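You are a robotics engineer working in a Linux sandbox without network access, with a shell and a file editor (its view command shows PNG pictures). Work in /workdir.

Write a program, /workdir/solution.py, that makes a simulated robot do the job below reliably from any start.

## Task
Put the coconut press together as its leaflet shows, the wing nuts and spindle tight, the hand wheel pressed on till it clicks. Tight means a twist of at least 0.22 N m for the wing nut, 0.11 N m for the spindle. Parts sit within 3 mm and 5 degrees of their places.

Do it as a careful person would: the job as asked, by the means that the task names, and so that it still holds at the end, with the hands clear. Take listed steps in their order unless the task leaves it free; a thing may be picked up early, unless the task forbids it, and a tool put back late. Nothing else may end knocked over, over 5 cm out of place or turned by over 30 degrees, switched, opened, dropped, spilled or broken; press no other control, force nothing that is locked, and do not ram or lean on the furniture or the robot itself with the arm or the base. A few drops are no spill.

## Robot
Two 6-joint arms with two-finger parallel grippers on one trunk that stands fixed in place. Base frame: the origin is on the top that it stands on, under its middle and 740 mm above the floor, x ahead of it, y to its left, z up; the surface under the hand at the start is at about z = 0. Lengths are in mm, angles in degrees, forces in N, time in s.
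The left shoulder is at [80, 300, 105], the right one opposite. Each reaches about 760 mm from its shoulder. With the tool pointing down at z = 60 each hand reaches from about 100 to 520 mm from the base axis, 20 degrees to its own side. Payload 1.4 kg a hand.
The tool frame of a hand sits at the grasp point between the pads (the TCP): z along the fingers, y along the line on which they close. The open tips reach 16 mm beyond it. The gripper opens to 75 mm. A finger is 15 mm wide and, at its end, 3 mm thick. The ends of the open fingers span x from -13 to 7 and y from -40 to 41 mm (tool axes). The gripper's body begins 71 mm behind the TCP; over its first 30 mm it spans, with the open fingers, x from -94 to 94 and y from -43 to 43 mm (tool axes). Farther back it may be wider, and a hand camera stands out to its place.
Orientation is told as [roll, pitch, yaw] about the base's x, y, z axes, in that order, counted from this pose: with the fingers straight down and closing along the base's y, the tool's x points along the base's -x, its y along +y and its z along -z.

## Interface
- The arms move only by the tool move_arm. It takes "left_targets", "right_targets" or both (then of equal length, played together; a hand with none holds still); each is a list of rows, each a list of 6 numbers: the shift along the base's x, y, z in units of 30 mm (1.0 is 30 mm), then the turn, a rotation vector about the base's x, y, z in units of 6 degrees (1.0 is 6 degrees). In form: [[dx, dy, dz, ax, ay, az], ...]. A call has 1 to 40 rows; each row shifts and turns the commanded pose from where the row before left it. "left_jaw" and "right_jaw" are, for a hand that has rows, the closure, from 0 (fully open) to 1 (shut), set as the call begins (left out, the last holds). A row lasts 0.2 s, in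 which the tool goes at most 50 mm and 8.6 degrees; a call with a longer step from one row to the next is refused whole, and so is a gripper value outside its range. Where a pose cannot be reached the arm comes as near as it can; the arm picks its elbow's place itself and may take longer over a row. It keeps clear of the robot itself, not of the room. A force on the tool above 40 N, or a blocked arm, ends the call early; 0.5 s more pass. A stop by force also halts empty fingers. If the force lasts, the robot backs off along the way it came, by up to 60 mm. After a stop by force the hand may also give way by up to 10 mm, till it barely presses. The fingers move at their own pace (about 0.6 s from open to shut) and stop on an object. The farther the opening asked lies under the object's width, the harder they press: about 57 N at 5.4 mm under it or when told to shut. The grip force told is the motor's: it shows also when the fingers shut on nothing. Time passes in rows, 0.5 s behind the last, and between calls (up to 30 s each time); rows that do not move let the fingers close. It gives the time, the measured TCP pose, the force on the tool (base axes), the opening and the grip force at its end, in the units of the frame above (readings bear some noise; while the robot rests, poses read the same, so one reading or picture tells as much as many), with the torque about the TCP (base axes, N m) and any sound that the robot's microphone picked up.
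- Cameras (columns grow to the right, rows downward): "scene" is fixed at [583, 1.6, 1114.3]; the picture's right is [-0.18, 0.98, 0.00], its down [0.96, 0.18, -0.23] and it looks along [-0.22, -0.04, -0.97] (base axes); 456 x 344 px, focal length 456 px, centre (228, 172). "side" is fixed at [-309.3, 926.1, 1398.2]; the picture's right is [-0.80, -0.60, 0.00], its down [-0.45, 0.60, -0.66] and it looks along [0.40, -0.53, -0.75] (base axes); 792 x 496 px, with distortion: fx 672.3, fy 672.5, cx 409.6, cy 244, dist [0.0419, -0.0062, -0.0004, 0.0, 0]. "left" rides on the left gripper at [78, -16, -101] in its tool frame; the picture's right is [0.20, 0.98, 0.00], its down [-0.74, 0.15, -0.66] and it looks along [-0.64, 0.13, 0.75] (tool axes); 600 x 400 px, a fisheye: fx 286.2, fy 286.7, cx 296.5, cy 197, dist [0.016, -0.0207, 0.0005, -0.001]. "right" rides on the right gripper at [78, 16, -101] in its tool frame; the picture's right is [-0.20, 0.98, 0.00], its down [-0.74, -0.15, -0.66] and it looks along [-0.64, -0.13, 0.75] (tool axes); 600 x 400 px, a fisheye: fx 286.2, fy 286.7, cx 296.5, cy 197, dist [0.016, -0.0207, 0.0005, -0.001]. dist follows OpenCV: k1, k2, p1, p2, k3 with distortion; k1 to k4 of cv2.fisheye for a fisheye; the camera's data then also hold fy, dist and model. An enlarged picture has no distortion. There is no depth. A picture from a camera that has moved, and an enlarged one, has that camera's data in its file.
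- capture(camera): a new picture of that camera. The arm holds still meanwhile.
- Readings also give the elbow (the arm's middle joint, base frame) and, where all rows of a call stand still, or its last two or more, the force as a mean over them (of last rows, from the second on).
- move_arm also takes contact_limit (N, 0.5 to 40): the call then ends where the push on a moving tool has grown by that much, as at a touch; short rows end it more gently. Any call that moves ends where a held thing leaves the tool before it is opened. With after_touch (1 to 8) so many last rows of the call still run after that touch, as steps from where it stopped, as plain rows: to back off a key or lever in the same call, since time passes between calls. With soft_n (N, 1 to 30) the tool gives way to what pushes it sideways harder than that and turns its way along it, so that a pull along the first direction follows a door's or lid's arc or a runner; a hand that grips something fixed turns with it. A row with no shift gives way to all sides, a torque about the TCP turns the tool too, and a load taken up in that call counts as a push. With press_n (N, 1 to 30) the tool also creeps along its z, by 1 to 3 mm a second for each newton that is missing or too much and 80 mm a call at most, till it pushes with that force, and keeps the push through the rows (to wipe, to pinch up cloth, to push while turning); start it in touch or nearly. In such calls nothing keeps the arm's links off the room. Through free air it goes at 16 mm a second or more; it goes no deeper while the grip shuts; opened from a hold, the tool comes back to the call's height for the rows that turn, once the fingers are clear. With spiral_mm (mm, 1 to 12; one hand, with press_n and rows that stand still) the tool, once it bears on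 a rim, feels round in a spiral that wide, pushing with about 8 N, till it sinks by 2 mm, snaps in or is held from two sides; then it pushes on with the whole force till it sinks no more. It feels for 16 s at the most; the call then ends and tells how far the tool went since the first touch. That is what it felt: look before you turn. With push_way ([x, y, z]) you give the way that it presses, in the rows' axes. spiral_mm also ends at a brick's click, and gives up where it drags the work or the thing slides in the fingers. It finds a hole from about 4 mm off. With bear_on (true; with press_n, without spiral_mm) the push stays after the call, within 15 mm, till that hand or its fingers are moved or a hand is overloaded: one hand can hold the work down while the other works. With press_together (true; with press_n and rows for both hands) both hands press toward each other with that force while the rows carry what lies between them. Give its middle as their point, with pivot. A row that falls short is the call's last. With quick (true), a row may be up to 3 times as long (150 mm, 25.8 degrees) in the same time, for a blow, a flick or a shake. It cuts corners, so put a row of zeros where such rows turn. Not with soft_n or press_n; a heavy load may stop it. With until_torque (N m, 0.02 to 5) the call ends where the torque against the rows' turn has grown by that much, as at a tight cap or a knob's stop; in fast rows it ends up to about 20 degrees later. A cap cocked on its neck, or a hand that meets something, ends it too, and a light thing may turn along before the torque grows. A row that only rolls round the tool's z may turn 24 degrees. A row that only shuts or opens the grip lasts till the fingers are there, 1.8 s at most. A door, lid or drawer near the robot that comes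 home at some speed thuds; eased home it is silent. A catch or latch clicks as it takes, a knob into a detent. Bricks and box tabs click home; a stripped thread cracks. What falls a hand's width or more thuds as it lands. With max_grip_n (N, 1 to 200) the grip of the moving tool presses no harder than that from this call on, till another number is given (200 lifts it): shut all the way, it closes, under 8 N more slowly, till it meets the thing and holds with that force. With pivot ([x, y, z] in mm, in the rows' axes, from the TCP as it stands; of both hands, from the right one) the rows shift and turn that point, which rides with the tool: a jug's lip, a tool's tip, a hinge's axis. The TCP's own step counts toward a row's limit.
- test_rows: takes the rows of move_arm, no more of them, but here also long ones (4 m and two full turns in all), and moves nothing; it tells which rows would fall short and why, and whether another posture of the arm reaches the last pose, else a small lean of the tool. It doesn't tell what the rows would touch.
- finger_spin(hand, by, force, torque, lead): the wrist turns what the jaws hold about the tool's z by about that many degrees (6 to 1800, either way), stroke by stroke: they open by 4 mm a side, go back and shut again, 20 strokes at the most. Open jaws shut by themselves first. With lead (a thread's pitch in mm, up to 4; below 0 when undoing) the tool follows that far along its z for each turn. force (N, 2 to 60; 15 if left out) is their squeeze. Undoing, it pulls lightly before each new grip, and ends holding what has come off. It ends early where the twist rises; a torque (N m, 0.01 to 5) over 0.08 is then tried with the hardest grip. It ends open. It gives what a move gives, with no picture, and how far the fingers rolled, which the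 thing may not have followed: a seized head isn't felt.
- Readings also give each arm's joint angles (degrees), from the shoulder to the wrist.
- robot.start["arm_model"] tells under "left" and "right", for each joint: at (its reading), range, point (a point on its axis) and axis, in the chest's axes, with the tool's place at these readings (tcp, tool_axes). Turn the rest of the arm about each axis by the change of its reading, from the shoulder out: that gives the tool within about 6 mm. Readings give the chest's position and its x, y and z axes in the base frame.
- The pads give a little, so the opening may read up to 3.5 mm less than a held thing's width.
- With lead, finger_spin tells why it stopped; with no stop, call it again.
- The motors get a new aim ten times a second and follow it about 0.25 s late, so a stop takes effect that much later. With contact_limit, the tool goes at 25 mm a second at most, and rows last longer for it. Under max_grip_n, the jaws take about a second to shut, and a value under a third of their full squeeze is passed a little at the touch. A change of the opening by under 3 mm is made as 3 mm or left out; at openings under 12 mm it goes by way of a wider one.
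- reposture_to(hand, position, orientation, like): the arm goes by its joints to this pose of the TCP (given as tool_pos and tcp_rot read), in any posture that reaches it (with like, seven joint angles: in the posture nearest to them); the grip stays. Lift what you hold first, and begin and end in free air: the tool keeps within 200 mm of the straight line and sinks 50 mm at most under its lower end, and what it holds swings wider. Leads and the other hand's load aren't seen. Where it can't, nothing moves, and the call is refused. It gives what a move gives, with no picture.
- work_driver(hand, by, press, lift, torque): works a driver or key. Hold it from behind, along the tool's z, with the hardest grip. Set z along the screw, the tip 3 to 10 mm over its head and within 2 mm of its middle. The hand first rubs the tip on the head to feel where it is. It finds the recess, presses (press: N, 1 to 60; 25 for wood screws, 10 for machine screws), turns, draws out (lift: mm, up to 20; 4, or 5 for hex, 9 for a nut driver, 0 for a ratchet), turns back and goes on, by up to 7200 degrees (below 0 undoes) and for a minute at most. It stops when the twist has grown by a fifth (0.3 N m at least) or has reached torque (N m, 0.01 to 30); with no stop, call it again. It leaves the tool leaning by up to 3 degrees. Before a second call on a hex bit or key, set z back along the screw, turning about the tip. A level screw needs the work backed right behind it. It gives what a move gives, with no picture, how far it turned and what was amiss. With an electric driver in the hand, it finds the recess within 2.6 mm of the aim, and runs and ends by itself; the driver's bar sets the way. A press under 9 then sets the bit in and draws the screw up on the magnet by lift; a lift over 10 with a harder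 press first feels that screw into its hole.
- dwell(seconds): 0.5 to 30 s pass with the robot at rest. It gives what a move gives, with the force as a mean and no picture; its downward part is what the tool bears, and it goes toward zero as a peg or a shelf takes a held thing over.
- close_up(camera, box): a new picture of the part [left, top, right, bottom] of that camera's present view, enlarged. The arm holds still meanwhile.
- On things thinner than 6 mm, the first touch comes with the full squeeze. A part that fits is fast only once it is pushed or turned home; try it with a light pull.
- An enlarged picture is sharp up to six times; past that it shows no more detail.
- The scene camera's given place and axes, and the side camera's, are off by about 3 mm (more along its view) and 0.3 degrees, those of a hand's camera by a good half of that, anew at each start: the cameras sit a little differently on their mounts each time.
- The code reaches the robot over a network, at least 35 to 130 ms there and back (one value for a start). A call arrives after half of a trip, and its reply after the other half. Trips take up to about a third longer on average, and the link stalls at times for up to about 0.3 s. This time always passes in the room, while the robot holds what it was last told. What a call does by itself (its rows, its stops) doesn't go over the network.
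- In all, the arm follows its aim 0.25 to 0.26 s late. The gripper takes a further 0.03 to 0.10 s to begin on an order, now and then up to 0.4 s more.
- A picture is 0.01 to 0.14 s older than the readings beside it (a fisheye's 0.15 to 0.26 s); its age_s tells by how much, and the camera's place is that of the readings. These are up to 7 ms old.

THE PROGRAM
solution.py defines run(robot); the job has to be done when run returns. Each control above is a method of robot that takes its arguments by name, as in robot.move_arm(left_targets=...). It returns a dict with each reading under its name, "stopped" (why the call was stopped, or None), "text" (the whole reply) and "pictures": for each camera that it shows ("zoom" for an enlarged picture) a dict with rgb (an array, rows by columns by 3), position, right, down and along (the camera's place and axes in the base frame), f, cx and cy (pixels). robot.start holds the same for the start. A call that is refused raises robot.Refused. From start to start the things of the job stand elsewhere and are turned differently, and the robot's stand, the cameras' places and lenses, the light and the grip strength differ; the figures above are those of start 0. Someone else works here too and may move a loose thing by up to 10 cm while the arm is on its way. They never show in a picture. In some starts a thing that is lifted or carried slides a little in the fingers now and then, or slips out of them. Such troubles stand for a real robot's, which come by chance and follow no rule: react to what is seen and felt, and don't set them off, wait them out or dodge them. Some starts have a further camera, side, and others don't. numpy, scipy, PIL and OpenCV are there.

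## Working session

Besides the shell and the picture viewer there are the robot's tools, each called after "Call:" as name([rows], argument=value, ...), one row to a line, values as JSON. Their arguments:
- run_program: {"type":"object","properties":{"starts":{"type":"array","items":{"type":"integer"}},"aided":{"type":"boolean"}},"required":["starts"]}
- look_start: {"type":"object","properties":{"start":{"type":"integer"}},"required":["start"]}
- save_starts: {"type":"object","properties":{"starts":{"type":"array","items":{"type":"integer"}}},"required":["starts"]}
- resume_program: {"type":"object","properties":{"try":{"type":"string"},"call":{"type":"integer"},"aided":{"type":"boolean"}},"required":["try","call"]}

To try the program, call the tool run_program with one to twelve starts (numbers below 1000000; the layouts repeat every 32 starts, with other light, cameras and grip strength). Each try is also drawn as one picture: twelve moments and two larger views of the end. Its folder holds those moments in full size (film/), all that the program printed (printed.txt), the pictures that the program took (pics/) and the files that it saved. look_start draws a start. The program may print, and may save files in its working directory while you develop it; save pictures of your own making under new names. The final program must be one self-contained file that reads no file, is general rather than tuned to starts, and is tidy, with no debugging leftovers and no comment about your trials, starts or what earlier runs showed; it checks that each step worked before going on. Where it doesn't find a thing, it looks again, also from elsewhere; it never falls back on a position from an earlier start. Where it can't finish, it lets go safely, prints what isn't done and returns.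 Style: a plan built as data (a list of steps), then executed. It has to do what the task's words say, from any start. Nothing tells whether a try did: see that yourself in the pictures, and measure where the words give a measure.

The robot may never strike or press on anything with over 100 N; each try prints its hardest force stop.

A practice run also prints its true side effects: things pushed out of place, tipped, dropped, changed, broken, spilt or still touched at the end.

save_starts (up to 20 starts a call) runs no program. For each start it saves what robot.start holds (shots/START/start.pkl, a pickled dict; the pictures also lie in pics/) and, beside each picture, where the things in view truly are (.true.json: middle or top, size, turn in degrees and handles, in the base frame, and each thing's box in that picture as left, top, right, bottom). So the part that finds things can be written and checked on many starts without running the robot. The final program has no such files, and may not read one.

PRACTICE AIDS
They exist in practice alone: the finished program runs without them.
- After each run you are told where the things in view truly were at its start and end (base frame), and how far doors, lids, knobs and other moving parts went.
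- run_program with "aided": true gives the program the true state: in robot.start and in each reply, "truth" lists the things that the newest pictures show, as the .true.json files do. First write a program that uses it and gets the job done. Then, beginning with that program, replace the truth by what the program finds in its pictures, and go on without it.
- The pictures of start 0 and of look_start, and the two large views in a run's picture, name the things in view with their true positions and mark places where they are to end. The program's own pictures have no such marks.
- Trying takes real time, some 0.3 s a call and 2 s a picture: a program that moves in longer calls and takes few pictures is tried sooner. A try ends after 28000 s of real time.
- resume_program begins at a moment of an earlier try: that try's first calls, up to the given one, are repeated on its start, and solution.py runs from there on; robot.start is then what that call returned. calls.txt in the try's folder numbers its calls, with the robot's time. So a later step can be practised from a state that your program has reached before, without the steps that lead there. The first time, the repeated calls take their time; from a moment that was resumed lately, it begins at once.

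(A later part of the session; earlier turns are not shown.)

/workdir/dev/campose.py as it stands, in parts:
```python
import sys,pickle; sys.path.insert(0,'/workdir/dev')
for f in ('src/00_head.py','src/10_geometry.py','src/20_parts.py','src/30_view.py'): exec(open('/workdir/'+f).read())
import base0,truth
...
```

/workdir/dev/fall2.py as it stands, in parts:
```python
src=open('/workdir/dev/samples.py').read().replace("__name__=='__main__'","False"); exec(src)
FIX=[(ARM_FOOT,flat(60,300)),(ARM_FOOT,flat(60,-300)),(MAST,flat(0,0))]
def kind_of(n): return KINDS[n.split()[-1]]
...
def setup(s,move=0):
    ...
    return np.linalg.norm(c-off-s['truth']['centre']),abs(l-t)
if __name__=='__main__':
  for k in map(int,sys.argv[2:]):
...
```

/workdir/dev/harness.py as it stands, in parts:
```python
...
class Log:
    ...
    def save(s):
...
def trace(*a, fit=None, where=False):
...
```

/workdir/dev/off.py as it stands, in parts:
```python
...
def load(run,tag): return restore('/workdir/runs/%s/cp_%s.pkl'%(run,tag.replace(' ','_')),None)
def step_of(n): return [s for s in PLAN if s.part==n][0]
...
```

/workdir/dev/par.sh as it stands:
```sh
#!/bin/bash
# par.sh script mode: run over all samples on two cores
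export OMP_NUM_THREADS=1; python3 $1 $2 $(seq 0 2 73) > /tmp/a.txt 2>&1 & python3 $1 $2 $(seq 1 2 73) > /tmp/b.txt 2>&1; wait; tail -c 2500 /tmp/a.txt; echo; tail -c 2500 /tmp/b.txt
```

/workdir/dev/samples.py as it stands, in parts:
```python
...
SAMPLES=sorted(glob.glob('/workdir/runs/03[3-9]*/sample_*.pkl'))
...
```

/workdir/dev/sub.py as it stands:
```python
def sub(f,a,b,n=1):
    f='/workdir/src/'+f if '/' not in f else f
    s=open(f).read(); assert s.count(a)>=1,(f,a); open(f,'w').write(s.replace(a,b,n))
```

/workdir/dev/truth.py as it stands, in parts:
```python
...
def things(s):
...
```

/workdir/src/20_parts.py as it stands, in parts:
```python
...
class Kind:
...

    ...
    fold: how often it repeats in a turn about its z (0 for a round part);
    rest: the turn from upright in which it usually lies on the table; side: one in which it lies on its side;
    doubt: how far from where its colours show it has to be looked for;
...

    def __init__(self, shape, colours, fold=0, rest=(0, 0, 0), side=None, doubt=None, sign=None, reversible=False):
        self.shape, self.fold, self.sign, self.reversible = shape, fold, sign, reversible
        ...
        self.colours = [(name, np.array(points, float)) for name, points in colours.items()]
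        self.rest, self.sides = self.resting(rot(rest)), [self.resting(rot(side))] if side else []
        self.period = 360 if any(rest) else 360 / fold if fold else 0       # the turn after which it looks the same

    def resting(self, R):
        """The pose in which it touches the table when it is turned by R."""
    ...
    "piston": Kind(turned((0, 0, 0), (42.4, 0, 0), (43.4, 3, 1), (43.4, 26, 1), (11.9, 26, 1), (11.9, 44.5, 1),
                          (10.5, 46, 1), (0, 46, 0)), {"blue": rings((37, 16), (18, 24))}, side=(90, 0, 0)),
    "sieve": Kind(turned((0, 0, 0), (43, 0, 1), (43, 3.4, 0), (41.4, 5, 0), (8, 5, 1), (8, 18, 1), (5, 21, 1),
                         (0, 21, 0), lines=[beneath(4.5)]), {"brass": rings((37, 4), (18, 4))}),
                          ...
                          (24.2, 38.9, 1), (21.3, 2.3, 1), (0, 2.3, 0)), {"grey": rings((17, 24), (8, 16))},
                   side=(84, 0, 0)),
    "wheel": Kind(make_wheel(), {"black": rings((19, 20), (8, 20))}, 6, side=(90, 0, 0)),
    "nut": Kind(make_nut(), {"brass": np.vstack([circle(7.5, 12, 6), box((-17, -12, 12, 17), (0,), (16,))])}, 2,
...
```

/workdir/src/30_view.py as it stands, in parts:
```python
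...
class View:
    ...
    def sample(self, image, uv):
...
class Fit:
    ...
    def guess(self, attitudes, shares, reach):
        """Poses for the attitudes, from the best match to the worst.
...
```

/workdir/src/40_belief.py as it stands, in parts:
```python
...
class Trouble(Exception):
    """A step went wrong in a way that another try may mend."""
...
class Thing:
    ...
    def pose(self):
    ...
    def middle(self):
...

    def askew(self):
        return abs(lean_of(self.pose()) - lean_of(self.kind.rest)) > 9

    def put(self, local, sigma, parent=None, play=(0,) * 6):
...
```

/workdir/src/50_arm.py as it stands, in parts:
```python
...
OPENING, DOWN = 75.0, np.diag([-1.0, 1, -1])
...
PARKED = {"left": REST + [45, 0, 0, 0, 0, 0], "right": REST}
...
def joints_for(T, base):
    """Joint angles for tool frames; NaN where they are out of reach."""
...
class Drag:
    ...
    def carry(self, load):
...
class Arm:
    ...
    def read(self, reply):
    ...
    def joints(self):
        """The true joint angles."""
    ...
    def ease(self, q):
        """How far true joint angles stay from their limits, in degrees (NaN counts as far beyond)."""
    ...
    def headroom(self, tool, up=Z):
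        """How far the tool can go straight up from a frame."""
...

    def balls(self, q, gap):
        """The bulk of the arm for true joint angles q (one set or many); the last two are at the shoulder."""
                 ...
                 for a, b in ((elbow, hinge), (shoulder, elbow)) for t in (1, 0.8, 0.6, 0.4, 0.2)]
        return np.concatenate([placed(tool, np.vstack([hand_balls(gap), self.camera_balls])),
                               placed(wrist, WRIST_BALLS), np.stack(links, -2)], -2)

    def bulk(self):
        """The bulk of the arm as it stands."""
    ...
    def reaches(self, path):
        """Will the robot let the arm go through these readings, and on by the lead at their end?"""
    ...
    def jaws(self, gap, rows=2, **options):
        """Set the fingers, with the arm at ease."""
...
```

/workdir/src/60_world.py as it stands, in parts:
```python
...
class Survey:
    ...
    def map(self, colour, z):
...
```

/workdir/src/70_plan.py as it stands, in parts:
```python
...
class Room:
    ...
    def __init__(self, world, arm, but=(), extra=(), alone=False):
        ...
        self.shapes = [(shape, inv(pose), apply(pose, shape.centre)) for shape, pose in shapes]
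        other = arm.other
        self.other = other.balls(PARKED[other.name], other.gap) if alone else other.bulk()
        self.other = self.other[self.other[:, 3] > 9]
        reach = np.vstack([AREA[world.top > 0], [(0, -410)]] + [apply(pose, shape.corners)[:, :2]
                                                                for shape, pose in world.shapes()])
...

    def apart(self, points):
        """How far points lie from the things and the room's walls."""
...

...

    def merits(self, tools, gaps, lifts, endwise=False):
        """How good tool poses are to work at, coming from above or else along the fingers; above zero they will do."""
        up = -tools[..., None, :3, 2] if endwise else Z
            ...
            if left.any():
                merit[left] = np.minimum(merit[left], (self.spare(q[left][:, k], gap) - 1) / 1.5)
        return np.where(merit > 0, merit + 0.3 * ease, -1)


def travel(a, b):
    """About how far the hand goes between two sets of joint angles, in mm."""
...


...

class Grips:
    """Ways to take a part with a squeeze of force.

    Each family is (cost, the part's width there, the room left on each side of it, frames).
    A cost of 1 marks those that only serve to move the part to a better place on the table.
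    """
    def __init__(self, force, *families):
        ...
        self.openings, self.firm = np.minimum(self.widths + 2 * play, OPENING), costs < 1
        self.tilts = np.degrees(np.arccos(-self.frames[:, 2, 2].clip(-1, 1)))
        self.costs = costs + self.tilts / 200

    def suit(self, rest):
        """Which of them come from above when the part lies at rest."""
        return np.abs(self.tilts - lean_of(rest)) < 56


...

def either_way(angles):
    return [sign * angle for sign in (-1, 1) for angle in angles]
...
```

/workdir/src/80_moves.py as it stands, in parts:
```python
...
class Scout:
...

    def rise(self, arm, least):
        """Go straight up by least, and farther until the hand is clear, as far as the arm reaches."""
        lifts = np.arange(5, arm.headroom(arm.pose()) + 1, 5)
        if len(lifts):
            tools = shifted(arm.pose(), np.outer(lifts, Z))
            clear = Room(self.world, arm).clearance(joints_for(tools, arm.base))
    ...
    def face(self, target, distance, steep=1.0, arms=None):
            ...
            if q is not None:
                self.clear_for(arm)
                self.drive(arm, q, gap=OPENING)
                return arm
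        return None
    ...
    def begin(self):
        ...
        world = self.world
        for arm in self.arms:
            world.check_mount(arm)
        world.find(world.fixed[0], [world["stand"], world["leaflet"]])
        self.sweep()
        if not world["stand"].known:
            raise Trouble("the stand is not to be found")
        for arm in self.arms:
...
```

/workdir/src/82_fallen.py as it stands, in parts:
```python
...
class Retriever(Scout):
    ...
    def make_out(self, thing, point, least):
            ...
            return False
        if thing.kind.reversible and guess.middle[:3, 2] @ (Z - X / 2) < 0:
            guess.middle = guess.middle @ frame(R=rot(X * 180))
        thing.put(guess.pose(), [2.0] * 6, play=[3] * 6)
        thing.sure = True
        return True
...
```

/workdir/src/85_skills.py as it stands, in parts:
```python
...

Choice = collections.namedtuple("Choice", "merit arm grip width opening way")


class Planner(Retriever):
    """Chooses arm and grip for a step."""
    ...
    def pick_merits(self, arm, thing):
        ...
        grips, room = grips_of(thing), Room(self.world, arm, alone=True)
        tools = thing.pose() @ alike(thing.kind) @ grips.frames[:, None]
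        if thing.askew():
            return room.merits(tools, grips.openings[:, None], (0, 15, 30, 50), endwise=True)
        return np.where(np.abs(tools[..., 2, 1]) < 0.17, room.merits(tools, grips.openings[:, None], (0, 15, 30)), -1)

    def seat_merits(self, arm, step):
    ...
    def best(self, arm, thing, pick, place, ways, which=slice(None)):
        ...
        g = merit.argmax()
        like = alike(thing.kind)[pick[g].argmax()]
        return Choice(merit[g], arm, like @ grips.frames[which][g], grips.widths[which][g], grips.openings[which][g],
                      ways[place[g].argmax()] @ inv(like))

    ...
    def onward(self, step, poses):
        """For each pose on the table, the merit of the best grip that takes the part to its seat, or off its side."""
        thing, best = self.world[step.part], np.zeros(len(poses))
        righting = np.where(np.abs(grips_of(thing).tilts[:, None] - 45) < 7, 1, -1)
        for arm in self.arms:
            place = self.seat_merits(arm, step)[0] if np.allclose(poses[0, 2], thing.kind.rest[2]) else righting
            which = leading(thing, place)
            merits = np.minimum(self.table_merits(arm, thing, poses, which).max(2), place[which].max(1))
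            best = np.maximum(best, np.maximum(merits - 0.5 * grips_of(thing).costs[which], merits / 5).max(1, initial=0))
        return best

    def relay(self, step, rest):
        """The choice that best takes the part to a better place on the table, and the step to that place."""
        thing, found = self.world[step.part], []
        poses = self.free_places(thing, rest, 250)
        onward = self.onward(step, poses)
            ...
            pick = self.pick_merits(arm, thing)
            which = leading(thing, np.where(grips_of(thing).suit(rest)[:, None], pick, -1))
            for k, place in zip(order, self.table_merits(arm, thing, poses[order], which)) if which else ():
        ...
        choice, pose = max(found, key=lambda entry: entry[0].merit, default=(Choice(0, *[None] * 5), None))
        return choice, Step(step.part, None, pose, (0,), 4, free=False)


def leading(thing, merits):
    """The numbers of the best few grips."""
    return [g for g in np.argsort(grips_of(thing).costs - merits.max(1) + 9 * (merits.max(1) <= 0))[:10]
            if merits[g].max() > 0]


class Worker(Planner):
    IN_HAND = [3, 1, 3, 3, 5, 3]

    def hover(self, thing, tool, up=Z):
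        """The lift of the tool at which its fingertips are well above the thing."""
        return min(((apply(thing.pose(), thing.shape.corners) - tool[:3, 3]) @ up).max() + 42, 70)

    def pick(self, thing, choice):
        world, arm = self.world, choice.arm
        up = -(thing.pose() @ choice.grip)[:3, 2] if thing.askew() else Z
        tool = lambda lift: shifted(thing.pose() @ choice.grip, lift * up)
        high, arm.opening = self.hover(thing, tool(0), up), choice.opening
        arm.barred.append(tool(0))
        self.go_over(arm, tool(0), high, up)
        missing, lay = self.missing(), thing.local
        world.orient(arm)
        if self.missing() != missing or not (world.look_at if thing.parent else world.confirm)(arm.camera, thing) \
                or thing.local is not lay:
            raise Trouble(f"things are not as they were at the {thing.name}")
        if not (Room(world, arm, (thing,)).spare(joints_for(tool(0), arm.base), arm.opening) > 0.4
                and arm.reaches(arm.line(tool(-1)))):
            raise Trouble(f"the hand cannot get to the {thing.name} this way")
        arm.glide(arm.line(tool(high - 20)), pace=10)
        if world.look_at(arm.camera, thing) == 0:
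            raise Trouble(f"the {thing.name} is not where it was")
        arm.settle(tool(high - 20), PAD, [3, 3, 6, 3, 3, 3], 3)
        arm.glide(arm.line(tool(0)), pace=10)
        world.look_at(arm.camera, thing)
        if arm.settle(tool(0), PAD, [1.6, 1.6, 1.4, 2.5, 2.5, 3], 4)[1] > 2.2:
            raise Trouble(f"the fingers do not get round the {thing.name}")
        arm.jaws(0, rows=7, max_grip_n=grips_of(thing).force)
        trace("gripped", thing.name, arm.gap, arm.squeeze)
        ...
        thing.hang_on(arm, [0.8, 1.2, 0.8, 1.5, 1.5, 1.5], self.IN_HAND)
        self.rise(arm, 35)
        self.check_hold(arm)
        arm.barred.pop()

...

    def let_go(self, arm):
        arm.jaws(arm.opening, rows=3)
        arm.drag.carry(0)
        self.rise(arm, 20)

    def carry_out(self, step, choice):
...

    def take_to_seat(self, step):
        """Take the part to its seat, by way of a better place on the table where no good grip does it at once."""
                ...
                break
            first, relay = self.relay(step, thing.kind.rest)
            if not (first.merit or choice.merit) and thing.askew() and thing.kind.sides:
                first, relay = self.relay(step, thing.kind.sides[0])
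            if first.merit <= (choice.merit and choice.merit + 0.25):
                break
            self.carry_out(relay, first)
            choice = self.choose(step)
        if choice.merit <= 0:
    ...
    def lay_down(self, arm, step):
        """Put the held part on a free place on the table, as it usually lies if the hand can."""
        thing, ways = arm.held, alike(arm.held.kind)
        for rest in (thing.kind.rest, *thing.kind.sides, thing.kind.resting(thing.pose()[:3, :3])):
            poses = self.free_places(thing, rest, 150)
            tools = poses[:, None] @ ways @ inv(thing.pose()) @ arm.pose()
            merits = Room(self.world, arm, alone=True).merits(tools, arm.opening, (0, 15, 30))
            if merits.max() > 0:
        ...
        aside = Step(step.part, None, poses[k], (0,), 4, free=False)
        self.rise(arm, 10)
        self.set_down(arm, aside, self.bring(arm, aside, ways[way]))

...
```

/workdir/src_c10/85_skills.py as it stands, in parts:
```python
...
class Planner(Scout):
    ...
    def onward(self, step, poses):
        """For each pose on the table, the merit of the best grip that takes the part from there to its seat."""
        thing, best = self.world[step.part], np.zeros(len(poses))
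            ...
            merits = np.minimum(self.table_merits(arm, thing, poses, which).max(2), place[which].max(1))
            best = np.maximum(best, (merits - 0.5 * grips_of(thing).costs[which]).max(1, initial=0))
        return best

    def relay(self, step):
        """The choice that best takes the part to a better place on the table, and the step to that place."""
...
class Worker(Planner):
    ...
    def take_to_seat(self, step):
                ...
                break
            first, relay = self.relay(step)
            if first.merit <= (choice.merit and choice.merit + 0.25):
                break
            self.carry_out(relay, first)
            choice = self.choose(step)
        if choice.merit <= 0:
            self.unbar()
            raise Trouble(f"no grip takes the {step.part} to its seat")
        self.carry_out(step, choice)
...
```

```bash
cd /workdir; cat > dev/fall3.py <<'E'
exec(open('/workdir/dev/fall2.py').read().replace("if __name__=='__main__':","if False:"))
import os
def found(k,s):
    f='/tmp/pose%d.npy'%k
    if not os.path.exists(f):
        S,room,off=setup(s); g=best_guess(kind_of(s['part']),S,room)
        if kind_of(s['part']).reversible and g.middle[:3,2]@(Z-X/2)<0: g.middle=g.middle@frame(R=rot(X*180))
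        np.save(f,g.pose())
    return np.load(f)
def world(k):
    s=sample(k); w=load(SAMPLES[k].split('/')[3],'begun'); W=w.world
    for n,t in W.things.items(): t.local=t.parent=None
    for n,T in s['views'][0]['things'].items(): W[n].put(T,[1]*6)
    th=W[s['part']]; th.put(found(k,s),[1]*6); th.fallen=True; W.ghosts={}
    for st in PLAN[:[x.part for x in PLAN].index(s['part'])]:
        if not W[st.part].known or np.linalg.norm((W[st.part].pose()-w.seat(st))[:2,3])>5 or True: 
            w.suppose_seated(st); W[st.part].put(st.offset,[1]*6,W[st.support])
    return w,th,s
if __name__=='__main__':
  for k in map(int,sys.argv[2:]):
    w,th,s=world(k); st=step_of(s['part']); txt=[]; t0=time.time(); clash=Room(w.world,w.arms[0],(th,)).apart(apply(th.pose(),th.shape.skin))
    for n in range(4):
        c=w.choose(st); txt.append('%.1f'%c.merit)
        if c.merit>0: break
        f,rel=w.relay(st,th.kind.rest); tag='r'
        if not f.merit and th.askew() and th.kind.sides: f,rel=w.relay(st,th.kind.sides[0]); tag='s'
        txt.append(tag+'%.1f'%f.merit)
        if f.merit<=0: txt.append('FAIL pick %.1f clash %.2f'%(max(w.pick_merits(a,th).max() for a in w.arms),np.mean(clash<.3))); break
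        th.put(rel.offset,[1]*6)
    if len(txt)>1 or s['truth']['tilt']>45: print(k,s['part'].split()[-1][:3],int(s['truth']['tilt']),*txt,end=' | ',flush=True)
E
time dev/par.sh dev/fall3.py x
```

```text
0 cro 168 0.0 r0.0 FAIL pick -1.0 clash 0.04 | 2 spi 81 2.9 | 10 cro 4 0.0 r0.0 FAIL pick -1.0 clash 0.01 | 12 cyl 90 0.0 r0.0 FAIL pick -1.0 clash 0.00 | 18 nut 0 0.0 r0.0 FAIL pick -1.0 clash 0.09 | 24 sie 156 0.0 r0.0 FAIL pick -1.0 clash 0.00 | 26 spi 82 2.9 | 28 nut 90 0.0 s0.0 FAIL pick -1.0 clash 0.00 | 34 whe 180 0.0 s0.0 FAIL pick 1.3 clash 0.00 | 36 nut 0 0.0 r2.7 3.1 | 40 whe 180 0.0 s0.0 FAIL pick 1.2 clash 0.00 | 42 nut 90 0.0 s0.0 FAIL pick -1.0 clash 0.00 | 48 nut 89 0.0 s0.0 FAIL pick -1.0 clash 0.00 | 50 cro 90 0.0 r0.0 FAIL pick -1.0 clash 0.05 | 52 cyl 70 0.0 r2.3 3.2 | 54 cyl 90 0.0 r0.0 FAIL pick -1.0 clash 0.00 | 56 spi 81 1.8 | 62 pan 38 0.0 r0.0 FAIL pick -1.0 clash 0.07 | 64 spi 81 2.1 | 66 nut 90 0.0 s0.0 FAIL pick -1.0 clash 0.00 | 72 whe 90 0.0 s0.0 FAIL pick -1.0 clash 0.00 | 
1 whe 180 0.0 s0.0 FAIL pick -1.0 clash 0.00 | 3 nut 0 0.0 r2.2 3.1 | 7 spi 82 0.0 r0.0 FAIL pick -1.0 clash 0.05 | 9 nut 180 0.0 s0.0 FAIL pick 0.5 clash 0.00 | 17 spi 137 0.0 r1.4 3.0 | 19 nut 90 0.0 s0.0 FAIL pick -1.0 clash 0.26 | 35 spi 81 0.0 r3.0 3.1 | 41 nut 0 0.0 r1.9 3.1 | 47 whe 180 0.0 s0.0 FAIL pick -1.0 clash 0.00 | 49 nut 0 0.0 r0.0 FAIL pick -1.0 clash 0.20 | 51 pis 149 0.0 s1.5 2.4 | 55 whe 180 0.0 s0.0 FAIL pick 1.1 clash 0.00 | 57 nut 90 0.0 s0.0 FAIL pick -1.0 clash 0.00 | 59 cro 160 0.0 r0.0 FAIL pick -1.0 clash 0.00 | 61 bea 84 0.0 s0.0 FAIL pick -1.0 clash 0.00 | 65 nut 90 0.0 s0.0 FAIL pick -1.0 clash 0.26 | 69 bag 91 0.0 r0.0 FAIL pick -1.0 clash 0.01 | 71 nut 90 0.0 s0.0 FAIL pick -1.0 clash 0.00 | 73 spi 141 1.9 | 
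real	8m10.113s
user	15m35.748s
sys	0m8.085s
```

```bash
cd /workdir; cat > /tmp/t.py <<'E'
exec(open('/workdir/dev/off.py').read())
w=load('033_start94','begun'); W=w.world
for t in W.things.values(): t.local=t.parent=None
a=w.arms[1]; room=Room(W,a,alone=True); room.far=2000; room.right=-2000
for z in (10,16,25,45):
    row=[]
    for tilt in (-70,-60,-50,-45,-40,-30,30,35,40,45,50,55,60,70):
        R=rot(-Y*tilt)@DOWN; T=frame([0,0,z]-R@(PAD+3*Z),R)
        b=placed(T,np.vstack([hand_balls(60),a.camera_balls])); bulk=((b[:,2]-b[:,3])/np.interp(b[:,3],(2,8,20,46),(1.6,4,7,12))).min()
        tools=np.array([[flat(60+r,-300,yaw)@T for yaw in range(0,360,15)] for r in (150,250,350,450)])
        m=room.merits(tools,60.,(0,15,30),True); row.append('%d:%.1f(%s)'%(tilt,bulk,','.join(str((x>0).sum()) for x in m)))
    print(z,*row)
E
python3 /tmp/t.py
```

```text
10 -70:-11.2(0,0,0,0) -60:-7.7(0,0,0,0) -50:-3.9(0,0,0,0) -45:-1.9(0,0,0,0) -40:0.1(0,0,0,0) -30:2.2(15,16,8,6) 30:2.1(5,13,13,13) 35:1.9(3,13,13,13) 40:1.7(1,10,13,13) 45:1.6(1,9,12,11) 50:0.4(0,0,0,0) 55:-1.4(0,0,0,0) 60:-3.3(0,0,0,0) 70:-9.6(0,0,0,0)
16 -70:-10.0(0,0,0,0) -60:-6.4(0,0,0,0) -50:-2.6(0,0,0,0) -45:-0.7(0,0,0,0) -40:1.3(15,12,6,4) -30:5.2(15,14,8,6) 30:5.8(5,13,13,13) 35:5.6(3,13,13,13) 40:4.9(1,10,13,11) 45:3.1(1,9,12,11) 50:1.3(0,9,11,11) 55:-0.6(0,0,0,0) 60:-2.4(0,0,0,0) 70:-8.1(0,0,0,0)
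25 -70:-8.2(0,0,0,0) -60:-4.6(0,0,0,0) -50:-0.8(0,0,0,0) -45:1.2(10,10,6,4) -40:3.1(14,12,6,4) -30:7.0(15,14,8,6) 30:9.7(5,13,13,13) 35:8.0(4,13,13,13) 40:6.2(1,11,13,11) 45:4.4(1,9,12,11) 50:2.5(0,9,11,11) 55:0.7(0,0,0,0) 60:-1.2(0,0,0,0) 70:-5.8(0,0,0,0)
45 -70:-4.1(0,0,0,0) -60:-0.5(0,0,0,0) -50:3.3(6,8,6,4) -45:5.3(8,10,6,4) -40:7.2(8,10,6,4) -30:10.4(17,12,8,4) 30:12.5(6,13,13,11) 35:10.8(6,13,13,11) 40:9.0(2,11,13,11) 45:7.2(1,9,12,11) 50:5.4(0,9,11,11) 55:3.6(0,6,11,11) 60:1.7(0,6,11,11) 70:-1.9(0,0,0,0)
```

```bash
cd /workdir; cat > dev/why2.py <<'E'
exec(open('/workdir/dev/fall3.py').read().replace("if __name__=='__main__':","if False:"))
for k in map(int,sys.argv[1:]):
    w,th,s=world(k); g=grips_of(th); tools=th.pose()@alike(th.kind)@g.frames[:,None]; best=[]
    for a in w.arms:
        room=Room(w.world,a,alone=True); q=joints_for(shifted(tools[...,None,:,:],np.c_[[0,15,30,50]]*-tools[...,None,:3,2]),a.base); e=a.ease(q).min(-1)
        for i,j in np.argwhere(e>2.5):
            b=a.balls(q[i,j],g.openings[i])[...,:-2,:]; sp=room.gaps(b)/np.interp(b[...,3],(2,8,20,46),(1.6,4,7,12)); l,m=np.unravel_index(sp.argmin(),sp.shape)
            best.append((sp.min(),a.name[0],int(g.tilts[i]),int(lean_of(DOWN@tools[i,j,:3,:3])*np.sign(tools[i,j,2,0]+1e-9)),l,np.round(b[l,m]).astype(int).tolist()))
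    best.sort(key=lambda x:-x[0]); print(k,s['part'],th.middle().round(),'low %.1f'%apply(th.pose(),th.shape.skin)[:,2].min(),len(best),*['%.1f %s g%d w%d l%d %s;'%b for b in best[:2]])
E
python3 dev/why2.py 28 42 48 57 66 71 12 54 61 69 18 10 1 47 50 62 72 7 49 65
```

```text
42 nut 5.4 | 48 nut 3.3 | 57 nut 4.8 | 66 nut 4.4 | 71 nut 5.5 | 12 cyl 4.7 | 54 cyl 5.2 | 61 bea 7.3 | 69 bag 3.9 | 18 nut 4.8 | 10 cro 4.8 | 1 whe 2.8 | 47 whe 2.1 | 50 cro 3.2 | 62 pan 3.6 | 72 whe 2.9 | 7 spi 2.1 | 49 nut 3.6 XX 0 e 4 0 m 97 98 97 | 65 nut 5.8 | 28 first nut [ 419. -394.    8.] low -2.6 6 -5.9 r g130 w-44 l0 [423, -367, -8, 2]; -6.1 r g135 w-48 l0 [423, -367, -8, 2];
42 first nut [ 325. -533.   11.] low 0.3 6 -4.2 r g130 w-43 l0 [308, -554, -5, 2]; -4.4 r g135 w-48 l0 [308, -554, -6, 2];
48 second nut [ 398. -295.   13.] low 2.2 19 -3.5 r g130 w-46 l0 [380, -275, -4, 2]; -3.7 r g135 w-50 l0 [380, -274, -4, 2];
57 second nut [ 323. -189.    9.] low -1.1 11 -4.8 l g130 w44 l0 [324, -161, -6, 2]; -4.9 l g135 w48 l0 [324, -161, -6, 2];
66 first nut [ 296. -364.   10.] low -0.0 5 -4.2 r g130 w-44 l0 [316, -344, -5, 2]; -4.4 r g135 w-48 l0 [316, -345, -6, 2];
71 first nut [ 223. -310.   11.] low 0.2 56 -3.8 r g130 w44 l0 [201, -294, -5, 2]; -3.8 r g50 w44 l0 [205, -288, -5, 2];
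12 cylinder [318. 355.  47.] low -1.4 24 -2.7 l g59 w43 l0 [279, 509, 72, 16]; -2.7 l g59 w34 l0 [287, 509, 79, 16];
54 cylinder [412. 351.  48.] low 0.5 25 0.9 l g59 w34 l0 [372, 400, 62, 4]; 0.9 l g59 w30 l0 [377, 400, 72, 4];
61 beaker [ 448. -113.   26.] low 1.0 185 -1.5 r g130 w-45 l0 [412, -116, 49, 3]; -1.5 r g135 w-50 l0 [412, -118, 49, 3];
69 bag [481.  72.  40.] low -1.0 3 -2.9 r g59 w-86 l0 [602, -54, 23, 20]; -3.6 r g59 w73 l0 [596, -97, 111, 38];
18 second nut [ 149. -111.   65.] low 53.2 118 -0.4 r g59 w-59 l1 [176, -128, 74, 2]; -0.5 r g19 w19 l0 [181, -120, 118, 9];
10 crossbar [183. -63.  24.] low 5.4 261 0.3 l g10 w12 l0 [209, -6, 166, 20]; 0.2 r g40 w-42 l0 [171, -40, 35, 2];
1 wheel [ 477. -218.   14.] low -0.3 17 -0.6 r g130 w-52 l0 [418, -356, 16, 20]; -0.9 r g135 w-47 l0 [438, -211, 40, 3];
47 wheel [ 211. -290.   15.] low 2.1 18 0.0 l g140 w-40 l0 [124, -175, 48, 20]; 0.0 r g140 w-39 l1 [120, -415, 63, 20];
50 crossbar [ 237. -434.   16.] low 0.0 3 0.5 r g59 w33 l0 [253, -413, 2, 2]; -2.8 r g59 w41 l0 [253, -417, -3, 2];
62 pan [447. -57.  60.] low 2.6 0
72 wheel [ -21. -141.   27.] low 1.1 14 -2.2 l g130 w-57 l0 [-44, -147, -2, 2]; -2.3 l g135 w-59 l0 [-43, -148, -2, 2];
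7 spindle [ 37. -54.  13.] low 1.2 728 0.8 r g83 w17 l0 [61, -59, 3, 2]; 0.5 r g83 w17 l0 [72, -57, 2, 2];
49 first nut [268. -70.  68.] low 56.3 153 -1.1 l g50 w-50 l0 [257, -89, 78, 2]; -1.1 l g40 w-40 l0 [290, -64, 72, 2];
65 second nut [244.  10.  18.] low 8.1 26 -1.3 l g140 w-53 l0 [227, -9, 43, 2]; -1.5 l g130 w-44 l0 [226, -7, 46, 3];
```

```bash
cd /workdir; sed -i "s/^if __name__=='__main__':/if os.path.basename(sys.argv[0])=='fall2.py':/; 1i import os" dev/fall2.py; sed -i "s/^if __name__=='__main__':/if os.path.basename(sys.argv[0])=='fall3.py':/" dev/fall3.py
python3 - <<'E'
exec(open('/workdir/dev/sub.py').read())
f='20_parts.py'
sub(f,"    rest: the turn from upright in which it usually lies on the table; side: one in which it lies on its side;","    rest: the turn from upright in which it usually lies on the table;")
sub(f,"rest=(0, 0, 0), side=None, doubt","rest=(0, 0, 0), doubt")
sub(f,"self.rest, self.sides = self.resting(rot(rest)), [self.resting(rot(side))] if side else []","self.rest = self.resting(rot(rest))")
sub(f,", side=(90, 0, 0)),\n    \"sieve\"","),\n    \"sieve\"")
sub(f,",\n                   side=(84, 0, 0)),","),")
sub(f,", 6, side=(90, 0, 0)),",", 6),")
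sub(f,", 2,\n                side=(90, 0, 0)),",", 2),")

f='40_belief.py'
sub(f,'''    def askew(self):
        return abs(''','''    def askew(self):
        """Is it in a hand, or does it lie in an unusual way?"""
        return isinstance(self.parent, Arm) or abs(''')

f='70_plan.py'
s=open('/workdir/src/'+f).read()
s=s[:s.index('def either_way')]+'''TILTS, LYING, OVER = range(-40, 61, 10), [*range(-142, -37, 15), *range(38, 143, 15)], range(60, 301, 15)
GRIPS = {
    "beaker": Grips(12, (0, 52, 9, jaw_frames(across(90), TILTS, 23)),
                    (1, 48, 9, jaw_frames(across(90), OVER, about=13))),
    "pan": Grips(45, (0, 3, 7, jaw_frames(on_wall(64.5, range(-65, 246, 10)), range(-20, 41, 10), 7.5))),
    "sieve": Grips(30, (0, 16, 11, jaw_frames(across(90), TILTS, 8.5)), (1, 5, 6, face_pinches(36, 2.5))),
    "bag": Grips(20, (0, 23, 11, jaw_frames(across(90), TILTS, 54.5)), (1, 47, 9, face_pinches(24, 23.5))),
    "cylinder": Grips(45, (0, 3, 8, jaw_frames(on_wall(46.3, [0]), TILTS, 73)),
                      (1, 3, 8, jaw_frames(on_wall(46.3, [0]), range(-60, 61, 15), about=81)),
                      (1, 3, 8, jaw_frames(on_wall(46.3, [0]), range(120, 241, 15), about=7))),
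    "piston": Grips(40, (0, 24, 11, jaw_frames(across(90), TILTS, 29.5)), (1, 26, 7, face_pinches(34, 13))),
    "crossbar": Grips(55, (0, 31.7, 9, jaw_frames(across(90), TILTS, 3)),
                      (0.2, 28.5, 9, jaw_frames(across(*range(-75, 76, 15)), TILTS, 14.3)),
                      (1, 31.7, 7, jaw_frames([(40, 0, 90), (-40, 0, 90)], range(-45, 46, 15), 3)),
                      (1, 31.7, 7, jaw_frames([(x, 0, 90) for x in (-40, 0, 40)], range(135, 226, 15), about=3)),
                      (1, 12, 7, [T for x in (-35, 35) for T in flat(x, 0, 90) @ face_pinches(4, 6)])),
    "nut": Grips(40, (0, 20.7, 9, jaw_frames(across(90), TILTS, 3.5)),
                 (0.2, 20.7, 9, jaw_frames(across(75, 105), TILTS, 3.5)),
                 (0.5, 20.7, 10, jaw_frames(across(60, 120), TILTS, 3.5)),
                 (1, 43.6, 8, jaw_frames(across(0), range(-50, 61, 5), about=19)),
                 (1, 20.7, 9, jaw_frames(across(90), OVER, about=6, back=1)),
                 (1, 16, 9, flat(0, 0, 90) @ face_pinches(2.5, 8))),
    "spindle": Grips(50, (0, 27.6, 10, jaw_frames(across(90), [*range(-140, -29, 10), *range(30, 141, 5)], about=57)),
                     (0.5, 27.6, 5, jaw_frames(across(90), LYING, about=57)),
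                     *((0.7, 13.4, 5, jaw_frames(across(90), LYING, about=z, back=4 - z / 10)) for z in (9, 20, 32))),
    "wheel": Grips(55, (0, 48.5, 9, jaw_frames(across(30), range(-40, 81, 10), about=19.5)),
                   (0.5, 54.6, 8, jaw_frames(across(0), range(-40, 81, 10), about=19.5)),
                   (1, 23, 9, jaw_frames(across(0, 30), OVER, about=3, back=1))),
}


def grips_of(thing):
    return GRIPS[thing.name.split()[-1]]
'''
open('/workdir/src/'+f,'w').write(s)
sub(f,'''        self.tilts = np.degrees(np.arccos(-self.frames[:, 2, 2].clip(-1, 1)))
        self.costs = costs + self.tilts / 200

    def suit(self, rest):
        """Which of them come from above when the part lies at rest."""
        return np.abs(self.tilts - lean_of(rest)) < 56
''','''        self.tilts = np.degrees(np.arccos(-self.frames[:, 2, 2].clip(-1, 1)))
        self.costs = costs + self.tilts / 200

    def within(self, tilt, rest):
        """Which of them can lean by less than that when the part lies at rest."""
        return np.abs(self.tilts - lean_of(rest)) < tilt
''')
sub(f,"A cost of 1 marks those that only serve to move the part to a better place on the table.","A cost of 1 marks those that only serve to bring the part to a better place on the table.")
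sub(f,'''    def merits(self, tools, gaps, lifts, endwise=False):
        """How good tool poses are to work at, coming from above or else along the fingers; above zero they will do."""''','''    def merits(self, tools, gaps, lifts, endwise=False, need=1.0):
        """How good tool poses are to work at, coming from above or else along the fingers; above zero they will do."""''')
sub(f,"(self.spare(q[left][:, k], gap) - 1) / 1.5)","(self.spare(q[left][:, k], gap) - need) / 1.5)")
sub(f,'''def travel(a, b):''','''def nearest(balls, others):
    """The least gap between a set of balls and another, or each of several others."""
    square = ((others[..., None, :3] ** 2).sum(-1) - 2 * others[..., :3] @ balls[:, :3].T + (balls[:, :3] ** 2).sum(1))
    return (np.sqrt(square.clip(0)) - others[..., 3:] - balls[:, 3]).min((-2, -1))


def travel(a, b):''')

f='80_moves.py'
sub(f,'''    def rise(self, arm, least):
        """Go straight up by least, and farther until the hand is clear, as far as the arm reaches."""
        lifts = np.arange(5, arm.headroom(arm.pose()) + 1, 5)
        if len(lifts):
            tools = shifted(arm.pose(), np.outer(lifts, Z))''','''    def rise(self, arm, least, up=Z):
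        """Go straight up by least, and farther until the hand is clear, as far as the arm reaches."""
        lifts = np.arange(5, arm.headroom(arm.pose(), up) + 1, 5)
        if len(lifts):
            tools = shifted(arm.pose(), np.outer(lifts, up))''')

f='82_fallen.py'
sub(f,'''        if thing.kind.reversible and guess.middle[:3, 2] @ (Z - X / 2) < 0:
            guess.middle = guess.middle @ frame(R=rot(X * 180))
        thing.put(guess.pose(), [2.0] * 6, play=[3] * 6)''','''        if thing.kind.reversible and guess.middle[:3, 2] @ (Z - X / 2) < 0:
            guess.middle = guess.middle @ frame(R=rot(X * 180))
        sunk = min(apply(guess.pose(), thing.shape.corners)[:, 2].min(), 0)
        thing.put(shifted(guess.pose(), -sunk * Z), [2.0] * 6, play=[3] * 6)''')

f='85_skills.py'
sub(f,'''        tools = thing.pose() @ alike(thing.kind) @ grips.frames[:, None]
        if thing.askew():
            return room.merits(tools, grips.openings[:, None], (0, 15, 30, 50), endwise=True)
        return np.where(np.abs(tools[..., 2, 1]) < 0.17, room.merits(tools, grips.openings[:, None], (0, 15, 30)), -1)
''','''        tools, need = thing.pose() @ alike(thing.kind) @ grips.frames[:, None], 0.5 if thing.fallen else 1
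        if thing.askew():
            return room.merits(tools, grips.openings[:, None], (0, 15, 30, 50), True, need)
        merits = room.merits(tools, grips.openings[:, None], (0, 15, 30), False, need)
        return np.where(np.abs(tools[..., 2, 1]) < 0.17, merits, -1)
''')
sub(f,"takes the part to its seat, or off its side.","takes the part from there to its seat.")
sub(f,'''        righting = np.where(np.abs(grips_of(thing).tilts[:, None] - 45) < 7, 1, -1)
''','')
sub(f," if np.allclose(poses[0, 2], thing.kind.rest[2]) else righting","")
sub(f,"np.maximum(merits - 0.5 * grips_of(thing).costs[which], merits / 5).max(","(merits - 0.5 * grips_of(thing).costs[which]).max(")
sub(f,"def relay(self, step, rest):","def relay(self, step):")
sub(f,"poses = self.free_places(thing, rest, 250)","poses = self.free_places(thing, thing.kind.rest, 250)")
sub(f,"grips_of(thing).suit(rest)[:, None]","grips_of(thing).within(62, thing.kind.rest)[:, None]")
sub(f,'''        return choice, Step(step.part, None, pose, (0,), 4, free=False)

''','''        return choice, Step(step.part, None, pose, (0,), 4, free=False)

    def airy_tools(self, arm, thing):
        """Tool frames at random in which the arm would hold a thing in free air, between the arms."""
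        count, room = 9000, Room(self.world, arm, (thing,), alone=True)
        turn, pitch, roll = self.random.uniform((-180, 0, -180), (180, 150, 180), (count, 3)).T
        tools = frame(self.random.uniform((200, -170, 130), (480, 170, 380), (count, 3)),
                      spin(2, turn) @ spin(1, -pitch) @ spin(2, roll) @ DOWN)
        tools = tools[arm.ease(joints_for(tools, arm.base)) > 12]
        return tools[(room.clearance(joints_for(tools, arm.base)) > 35)
                     & (room.apart(tools[:, :3, 3]) > min(1.4 * thing.shape.radius, 50))]

    def meetings(self, giver, thing):
        """Ways to pass a thing to the other hand, which can set it down right: (merit, both choices, its pose)."""
        grips, taker, likes = grips_of(thing), giver.other, alike(thing.kind)
        pick, airy = self.pick_merits(giver, thing), self.airy_tools(giver, thing)
        rows = np.repeat(np.flatnonzero(grips.within(36, thing.kind.rest)), len(likes))
        takes = np.resize(likes, (len(rows), 4, 4)) @ grips.frames[rows]
        hands = np.array([placed(T, taker.hand(grips.openings[k])) for T, k in zip(takes, rows)])
        for g in leading(thing, pick):
            give = likes[pick[g].argmax()] @ grips.frames[g]
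            apart = nearest(placed(give, giver.hand(grips.openings[g])), hands)
            worth = np.minimum(apart, 8) / 8 - grips.costs[rows] - 0.3 * takes[:, :3, 2] @ give[:3, 2]
            few = [k for k in np.argsort(-worth) if apart[k] > 2][:40]
            tools = airy[:, None] @ inv(give) @ takes[few]
            ease = np.min([taker.ease(joints_for(tools @ frame(-back * Z), taker.base)) for back in (0, 60)], axis=0)
            merit = np.where(ease > 8, np.minimum(ease, 25) / 25 + worth[few] + pick[g].max() + 3, 0)
            for i, k in zip(*np.unravel_index(np.argsort(-merit, axis=None)[:min(30, (merit > 0).sum())], merit.shape)):
                yield (merit[i, k], grips.choice(1, giver, g, give), grips.choice(1, taker, rows[few[k]], takes[few[k]]),
                       airy[i] @ inv(give))

    def meeting(self, thing):
        """The best way to pass a thing from hand to hand: both choices and its pose in the air."""
        ways = [way for giver in self.arms for way in self.meetings(giver, thing)]
        for _, give, take, pose in sorted(ways, key=lambda way: -way[0]):
            room = Room(self.world, take.arm, (thing,))
            room.beware_of(give.arm.balls(joints_for(pose @ give.grip, give.arm.base), give.opening))
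            if (room.merits(pose @ take.grip[None], take.opening, (0, 30, 60), True) > 0.5).all() \\
                    and room.apart(apply(pose, thing.shape.skin)).min() > 25:
                return give, take, pose
        raise Trouble(f"no hand gets at the {thing.name} as it lies")

''')
sub(f,'''        like = alike(thing.kind)[pick[g].argmax()]
        return Choice(merit[g], arm, like @ grips.frames[which][g], grips.widths[which][g], grips.openings[which][g],
                      ways[place[g].argmax()] @ inv(like))''','''        like, row = alike(thing.kind)[pick[g].argmax()], np.arange(len(grips.frames))[which][g]
        return grips.choice(merit[g], arm, row, like @ grips.frames[row], ways[place[g].argmax()] @ inv(like))''')
sub(f,'''Choice = collections.namedtuple("Choice", "merit arm grip width opening way")


''','')
sub('70_plan.py','''class Grips:''','''Choice = collections.namedtuple("Choice", "merit arm grip width opening way")


class Grips:''')
sub('70_plan.py','''    def within(self, tilt''','''    def choice(self, merit, arm, number, grip, way=None):
        return Choice(merit, arm, grip, self.widths[number], self.openings[number], way)

    def within(self, tilt''')
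sub('70_plan.py','''        other = arm.other
        self.other = other.balls(PARKED[other.name], other.gap) if alone else other.bulk()
        self.other = self.other[self.other[:, 3] > 9]
''','''        self.beware_of(arm.other.balls(PARKED[arm.other.name], arm.other.gap) if alone else arm.other.bulk())
''')
sub('70_plan.py','''    def apart(self, points):''','''    def beware_of(self, balls):
        """Take these for the other arm."""
        self.other = balls[balls[:, 3] > 9]

    def apart(self, points):''')
sub('50_arm.py','''    def balls(self, q, gap):''','''    def hand(self, gap):
        return np.vstack([hand_balls(gap), self.camera_balls])

    def balls(self, q, gap):''')
sub('50_arm.py','''[placed(tool, np.vstack([hand_balls(gap), self.camera_balls])),
                               placed(wrist, WRIST_BALLS), np''','''[placed(tool, self.hand(gap)), placed(wrist, WRIST_BALLS), np''')
sub(f,'''        self.rise(arm, 35)
        self.check_hold(arm)
''','''        if arm.other.held:
            arm.other.held = None
            self.let_go(arm.other, endwise=True)
        else:
            self.rise(arm, 35)
        self.check_hold(arm)
''')
sub(f,'''    def let_go(self, arm):
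        arm.jaws(arm.opening, rows=3)
        arm.drag.carry(0)
        self.rise(arm, 20)
''','''    def let_go(self, arm, endwise=False):
        arm.jaws(arm.opening, rows=3)
        arm.drag.carry(0)
        self.rise(arm, *(45, -arm.pose()[:3, 2]) if endwise else (20,))
''')
sub(f,'''    def take_to_seat(self, step):''','''    def turn_over(self, step):
        """Pass the part from one hand to the other, and set it down the right way up."""
        thing = self.world[step.part]
        give, take, pose = self.meeting(thing)
        trace("meeting", give.arm.name, give.width, take.width, pose[:3, 3], lean_of(pose), (pose @ give.grip)[:3, 2], (pose @ take.grip)[:3, 2])
        self.clear_for(give.arm)
        self.pick(thing, give)
        self.go(give.arm, pose @ inv(thing.pose()) @ give.arm.pose())
        self.check_hold(give.arm)
        self.pick(thing, take)
        self.lay_down(take.arm, step)

    def take_to_seat(self, step):''')
sub(f,'''            first, relay = self.relay(step, thing.kind.rest)
            if not (first.merit or choice.merit) and thing.askew() and thing.kind.sides:
                first, relay = self.relay(step, thing.kind.sides[0])
            if first.merit <= (choice.merit and choice.merit + 0.25):
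                break
            self.carry_out(relay, first)
''','''            first, relay = self.relay(step)
            if first.merit > (choice.merit and choice.merit + 0.25):
                self.carry_out(relay, first)
            elif thing.askew() and not choice.merit:
                self.turn_over(step)
            else:
                break
''')
sub(f,'''        thing, ways = arm.held, alike(arm.held.kind)
        for rest in (thing.kind.rest, *thing.kind.sides, thing.kind.resting(thing.pose()[:3, :3])):
            poses = self.free_places(thing, rest, 150)
            tools = poses[:, None] @ ways @ inv(thing.pose()) @ arm.pose()
''','''        thing, ways, hold = arm.held, alike(arm.held.kind), inv(arm.held.pose()) @ arm.pose()
        for rest in (thing.kind.rest, thing.kind.resting(DOWN @ hold[:3, :3].T)):
            poses = self.free_places(thing, rest, 150)
            tools = poses[:, None] @ ways @ hold
''')
sub(f,'''        self.rise(arm, 10)
        self.set_down(arm, aside''','''        self.clear_for(arm)
        self.rise(arm, 10)
        self.set_down(arm, aside''')
sub(f,'''        for arm in self.arms:
            if arm.held:
                self.unload(arm, step)
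            elif Room(self.world, arm).clearance(arm.joints()) < 12:
                self.let_go(arm)
''','''        for arm in sorted(self.arms, key=lambda arm: bool(arm.held)):
            if arm.held:
                self.unload(arm, step)
            elif Room(self.world, arm).clearance(arm.joints()) < 12:
                self.let_go(arm, endwise=thing.known and thing.askew())
''')
s=open('/workdir/dev/fall3.py').read()
a=s.index("        f,rel=w.relay(st,th.kind.rest)"); b=s.index("        th.put(rel.offset")
s=s[:a]+'''        f,rel=w.relay(st); txt.append('r%.1f'%f.merit)
        if f.merit<=0:
            try:
                if not th.askew(): raise Trouble()
                g,t,pose=w.meeting(th); txt.append('H %s %d>%d'%(g.arm.name[0],g.width,t.width))
            except Trouble: txt.append('FAIL pick %.1f'%max(w.pick_merits(a,th).max() for a in w.arms))
            break
'''+s[b:]
s=s.replace("th.put(found(k,s),[1]*6)","T=found(k,s); th.put(shifted(T,-min(apply(T,th.shape.corners)[:,2].min(),0)*Z),[1]*6)").replace("*txt,end","*[t for t in txt if t not in('0.0','r0.0')],end")
open('/workdir/dev/fall3.py','w').write(s)
E
time dev/par.sh dev/fall3.py x
```

```text
0 cro 168 H r 31>31 | 2 spi 81 3.0 | 10 cro 4 FAIL pick -1.0 | 12 cyl 90 H l 3>3 | 18 nut 0 FAIL pick -1.0 | 24 sie 156 H r 5>16 | 26 spi 82 3.0 | 28 nut 90 H r 16>43 | 34 whe 180 H r 23>48 | 36 nut 0 r3.1 3.1 | 40 whe 180 H r 23>48 | 42 nut 90 H r 16>43 | 48 nut 89 H r 16>20 | 50 cro 90 H r 12>31 | 52 cyl 70 1.6 | 54 cyl 90 2.1 | 56 spi 81 1.8 | 62 pan 38 FAIL pick -1.0 | 64 spi 81 2.1 | 66 nut 90 H r 16>43 | 72 whe 90 H l 23>48 | 
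1 whe 180 H r 23>48 | 3 nut 0 r2.2 3.1 | 7 spi 82 r1.1 3.1 | 9 nut 180 H l 20>43 | 17 spi 137 r1.4 3.0 | 19 nut 90 FAIL pick -1.0 | 35 spi 81 r3.0 3.1 | 41 nut 0 r2.3 3.1 | 47 whe 180 H r 23>48 | 49 nut 0 FAIL pick -1.0 | 51 pis 149 H l 26>24 | 55 whe 180 H r 23>48 | 57 nut 90 H r 16>43 | 59 cro 160 H l 31>31 | 61 bea 84 FAIL pick -1.0 | 65 nut 90 FAIL pick -1.0 | 69 bag 91 H r 47>23 | 71 nut 90 H r 16>20 | 73 spi 141 2.1 | 
real	0m42.533s
user	1m9.779s
sys	0m4.378s
```

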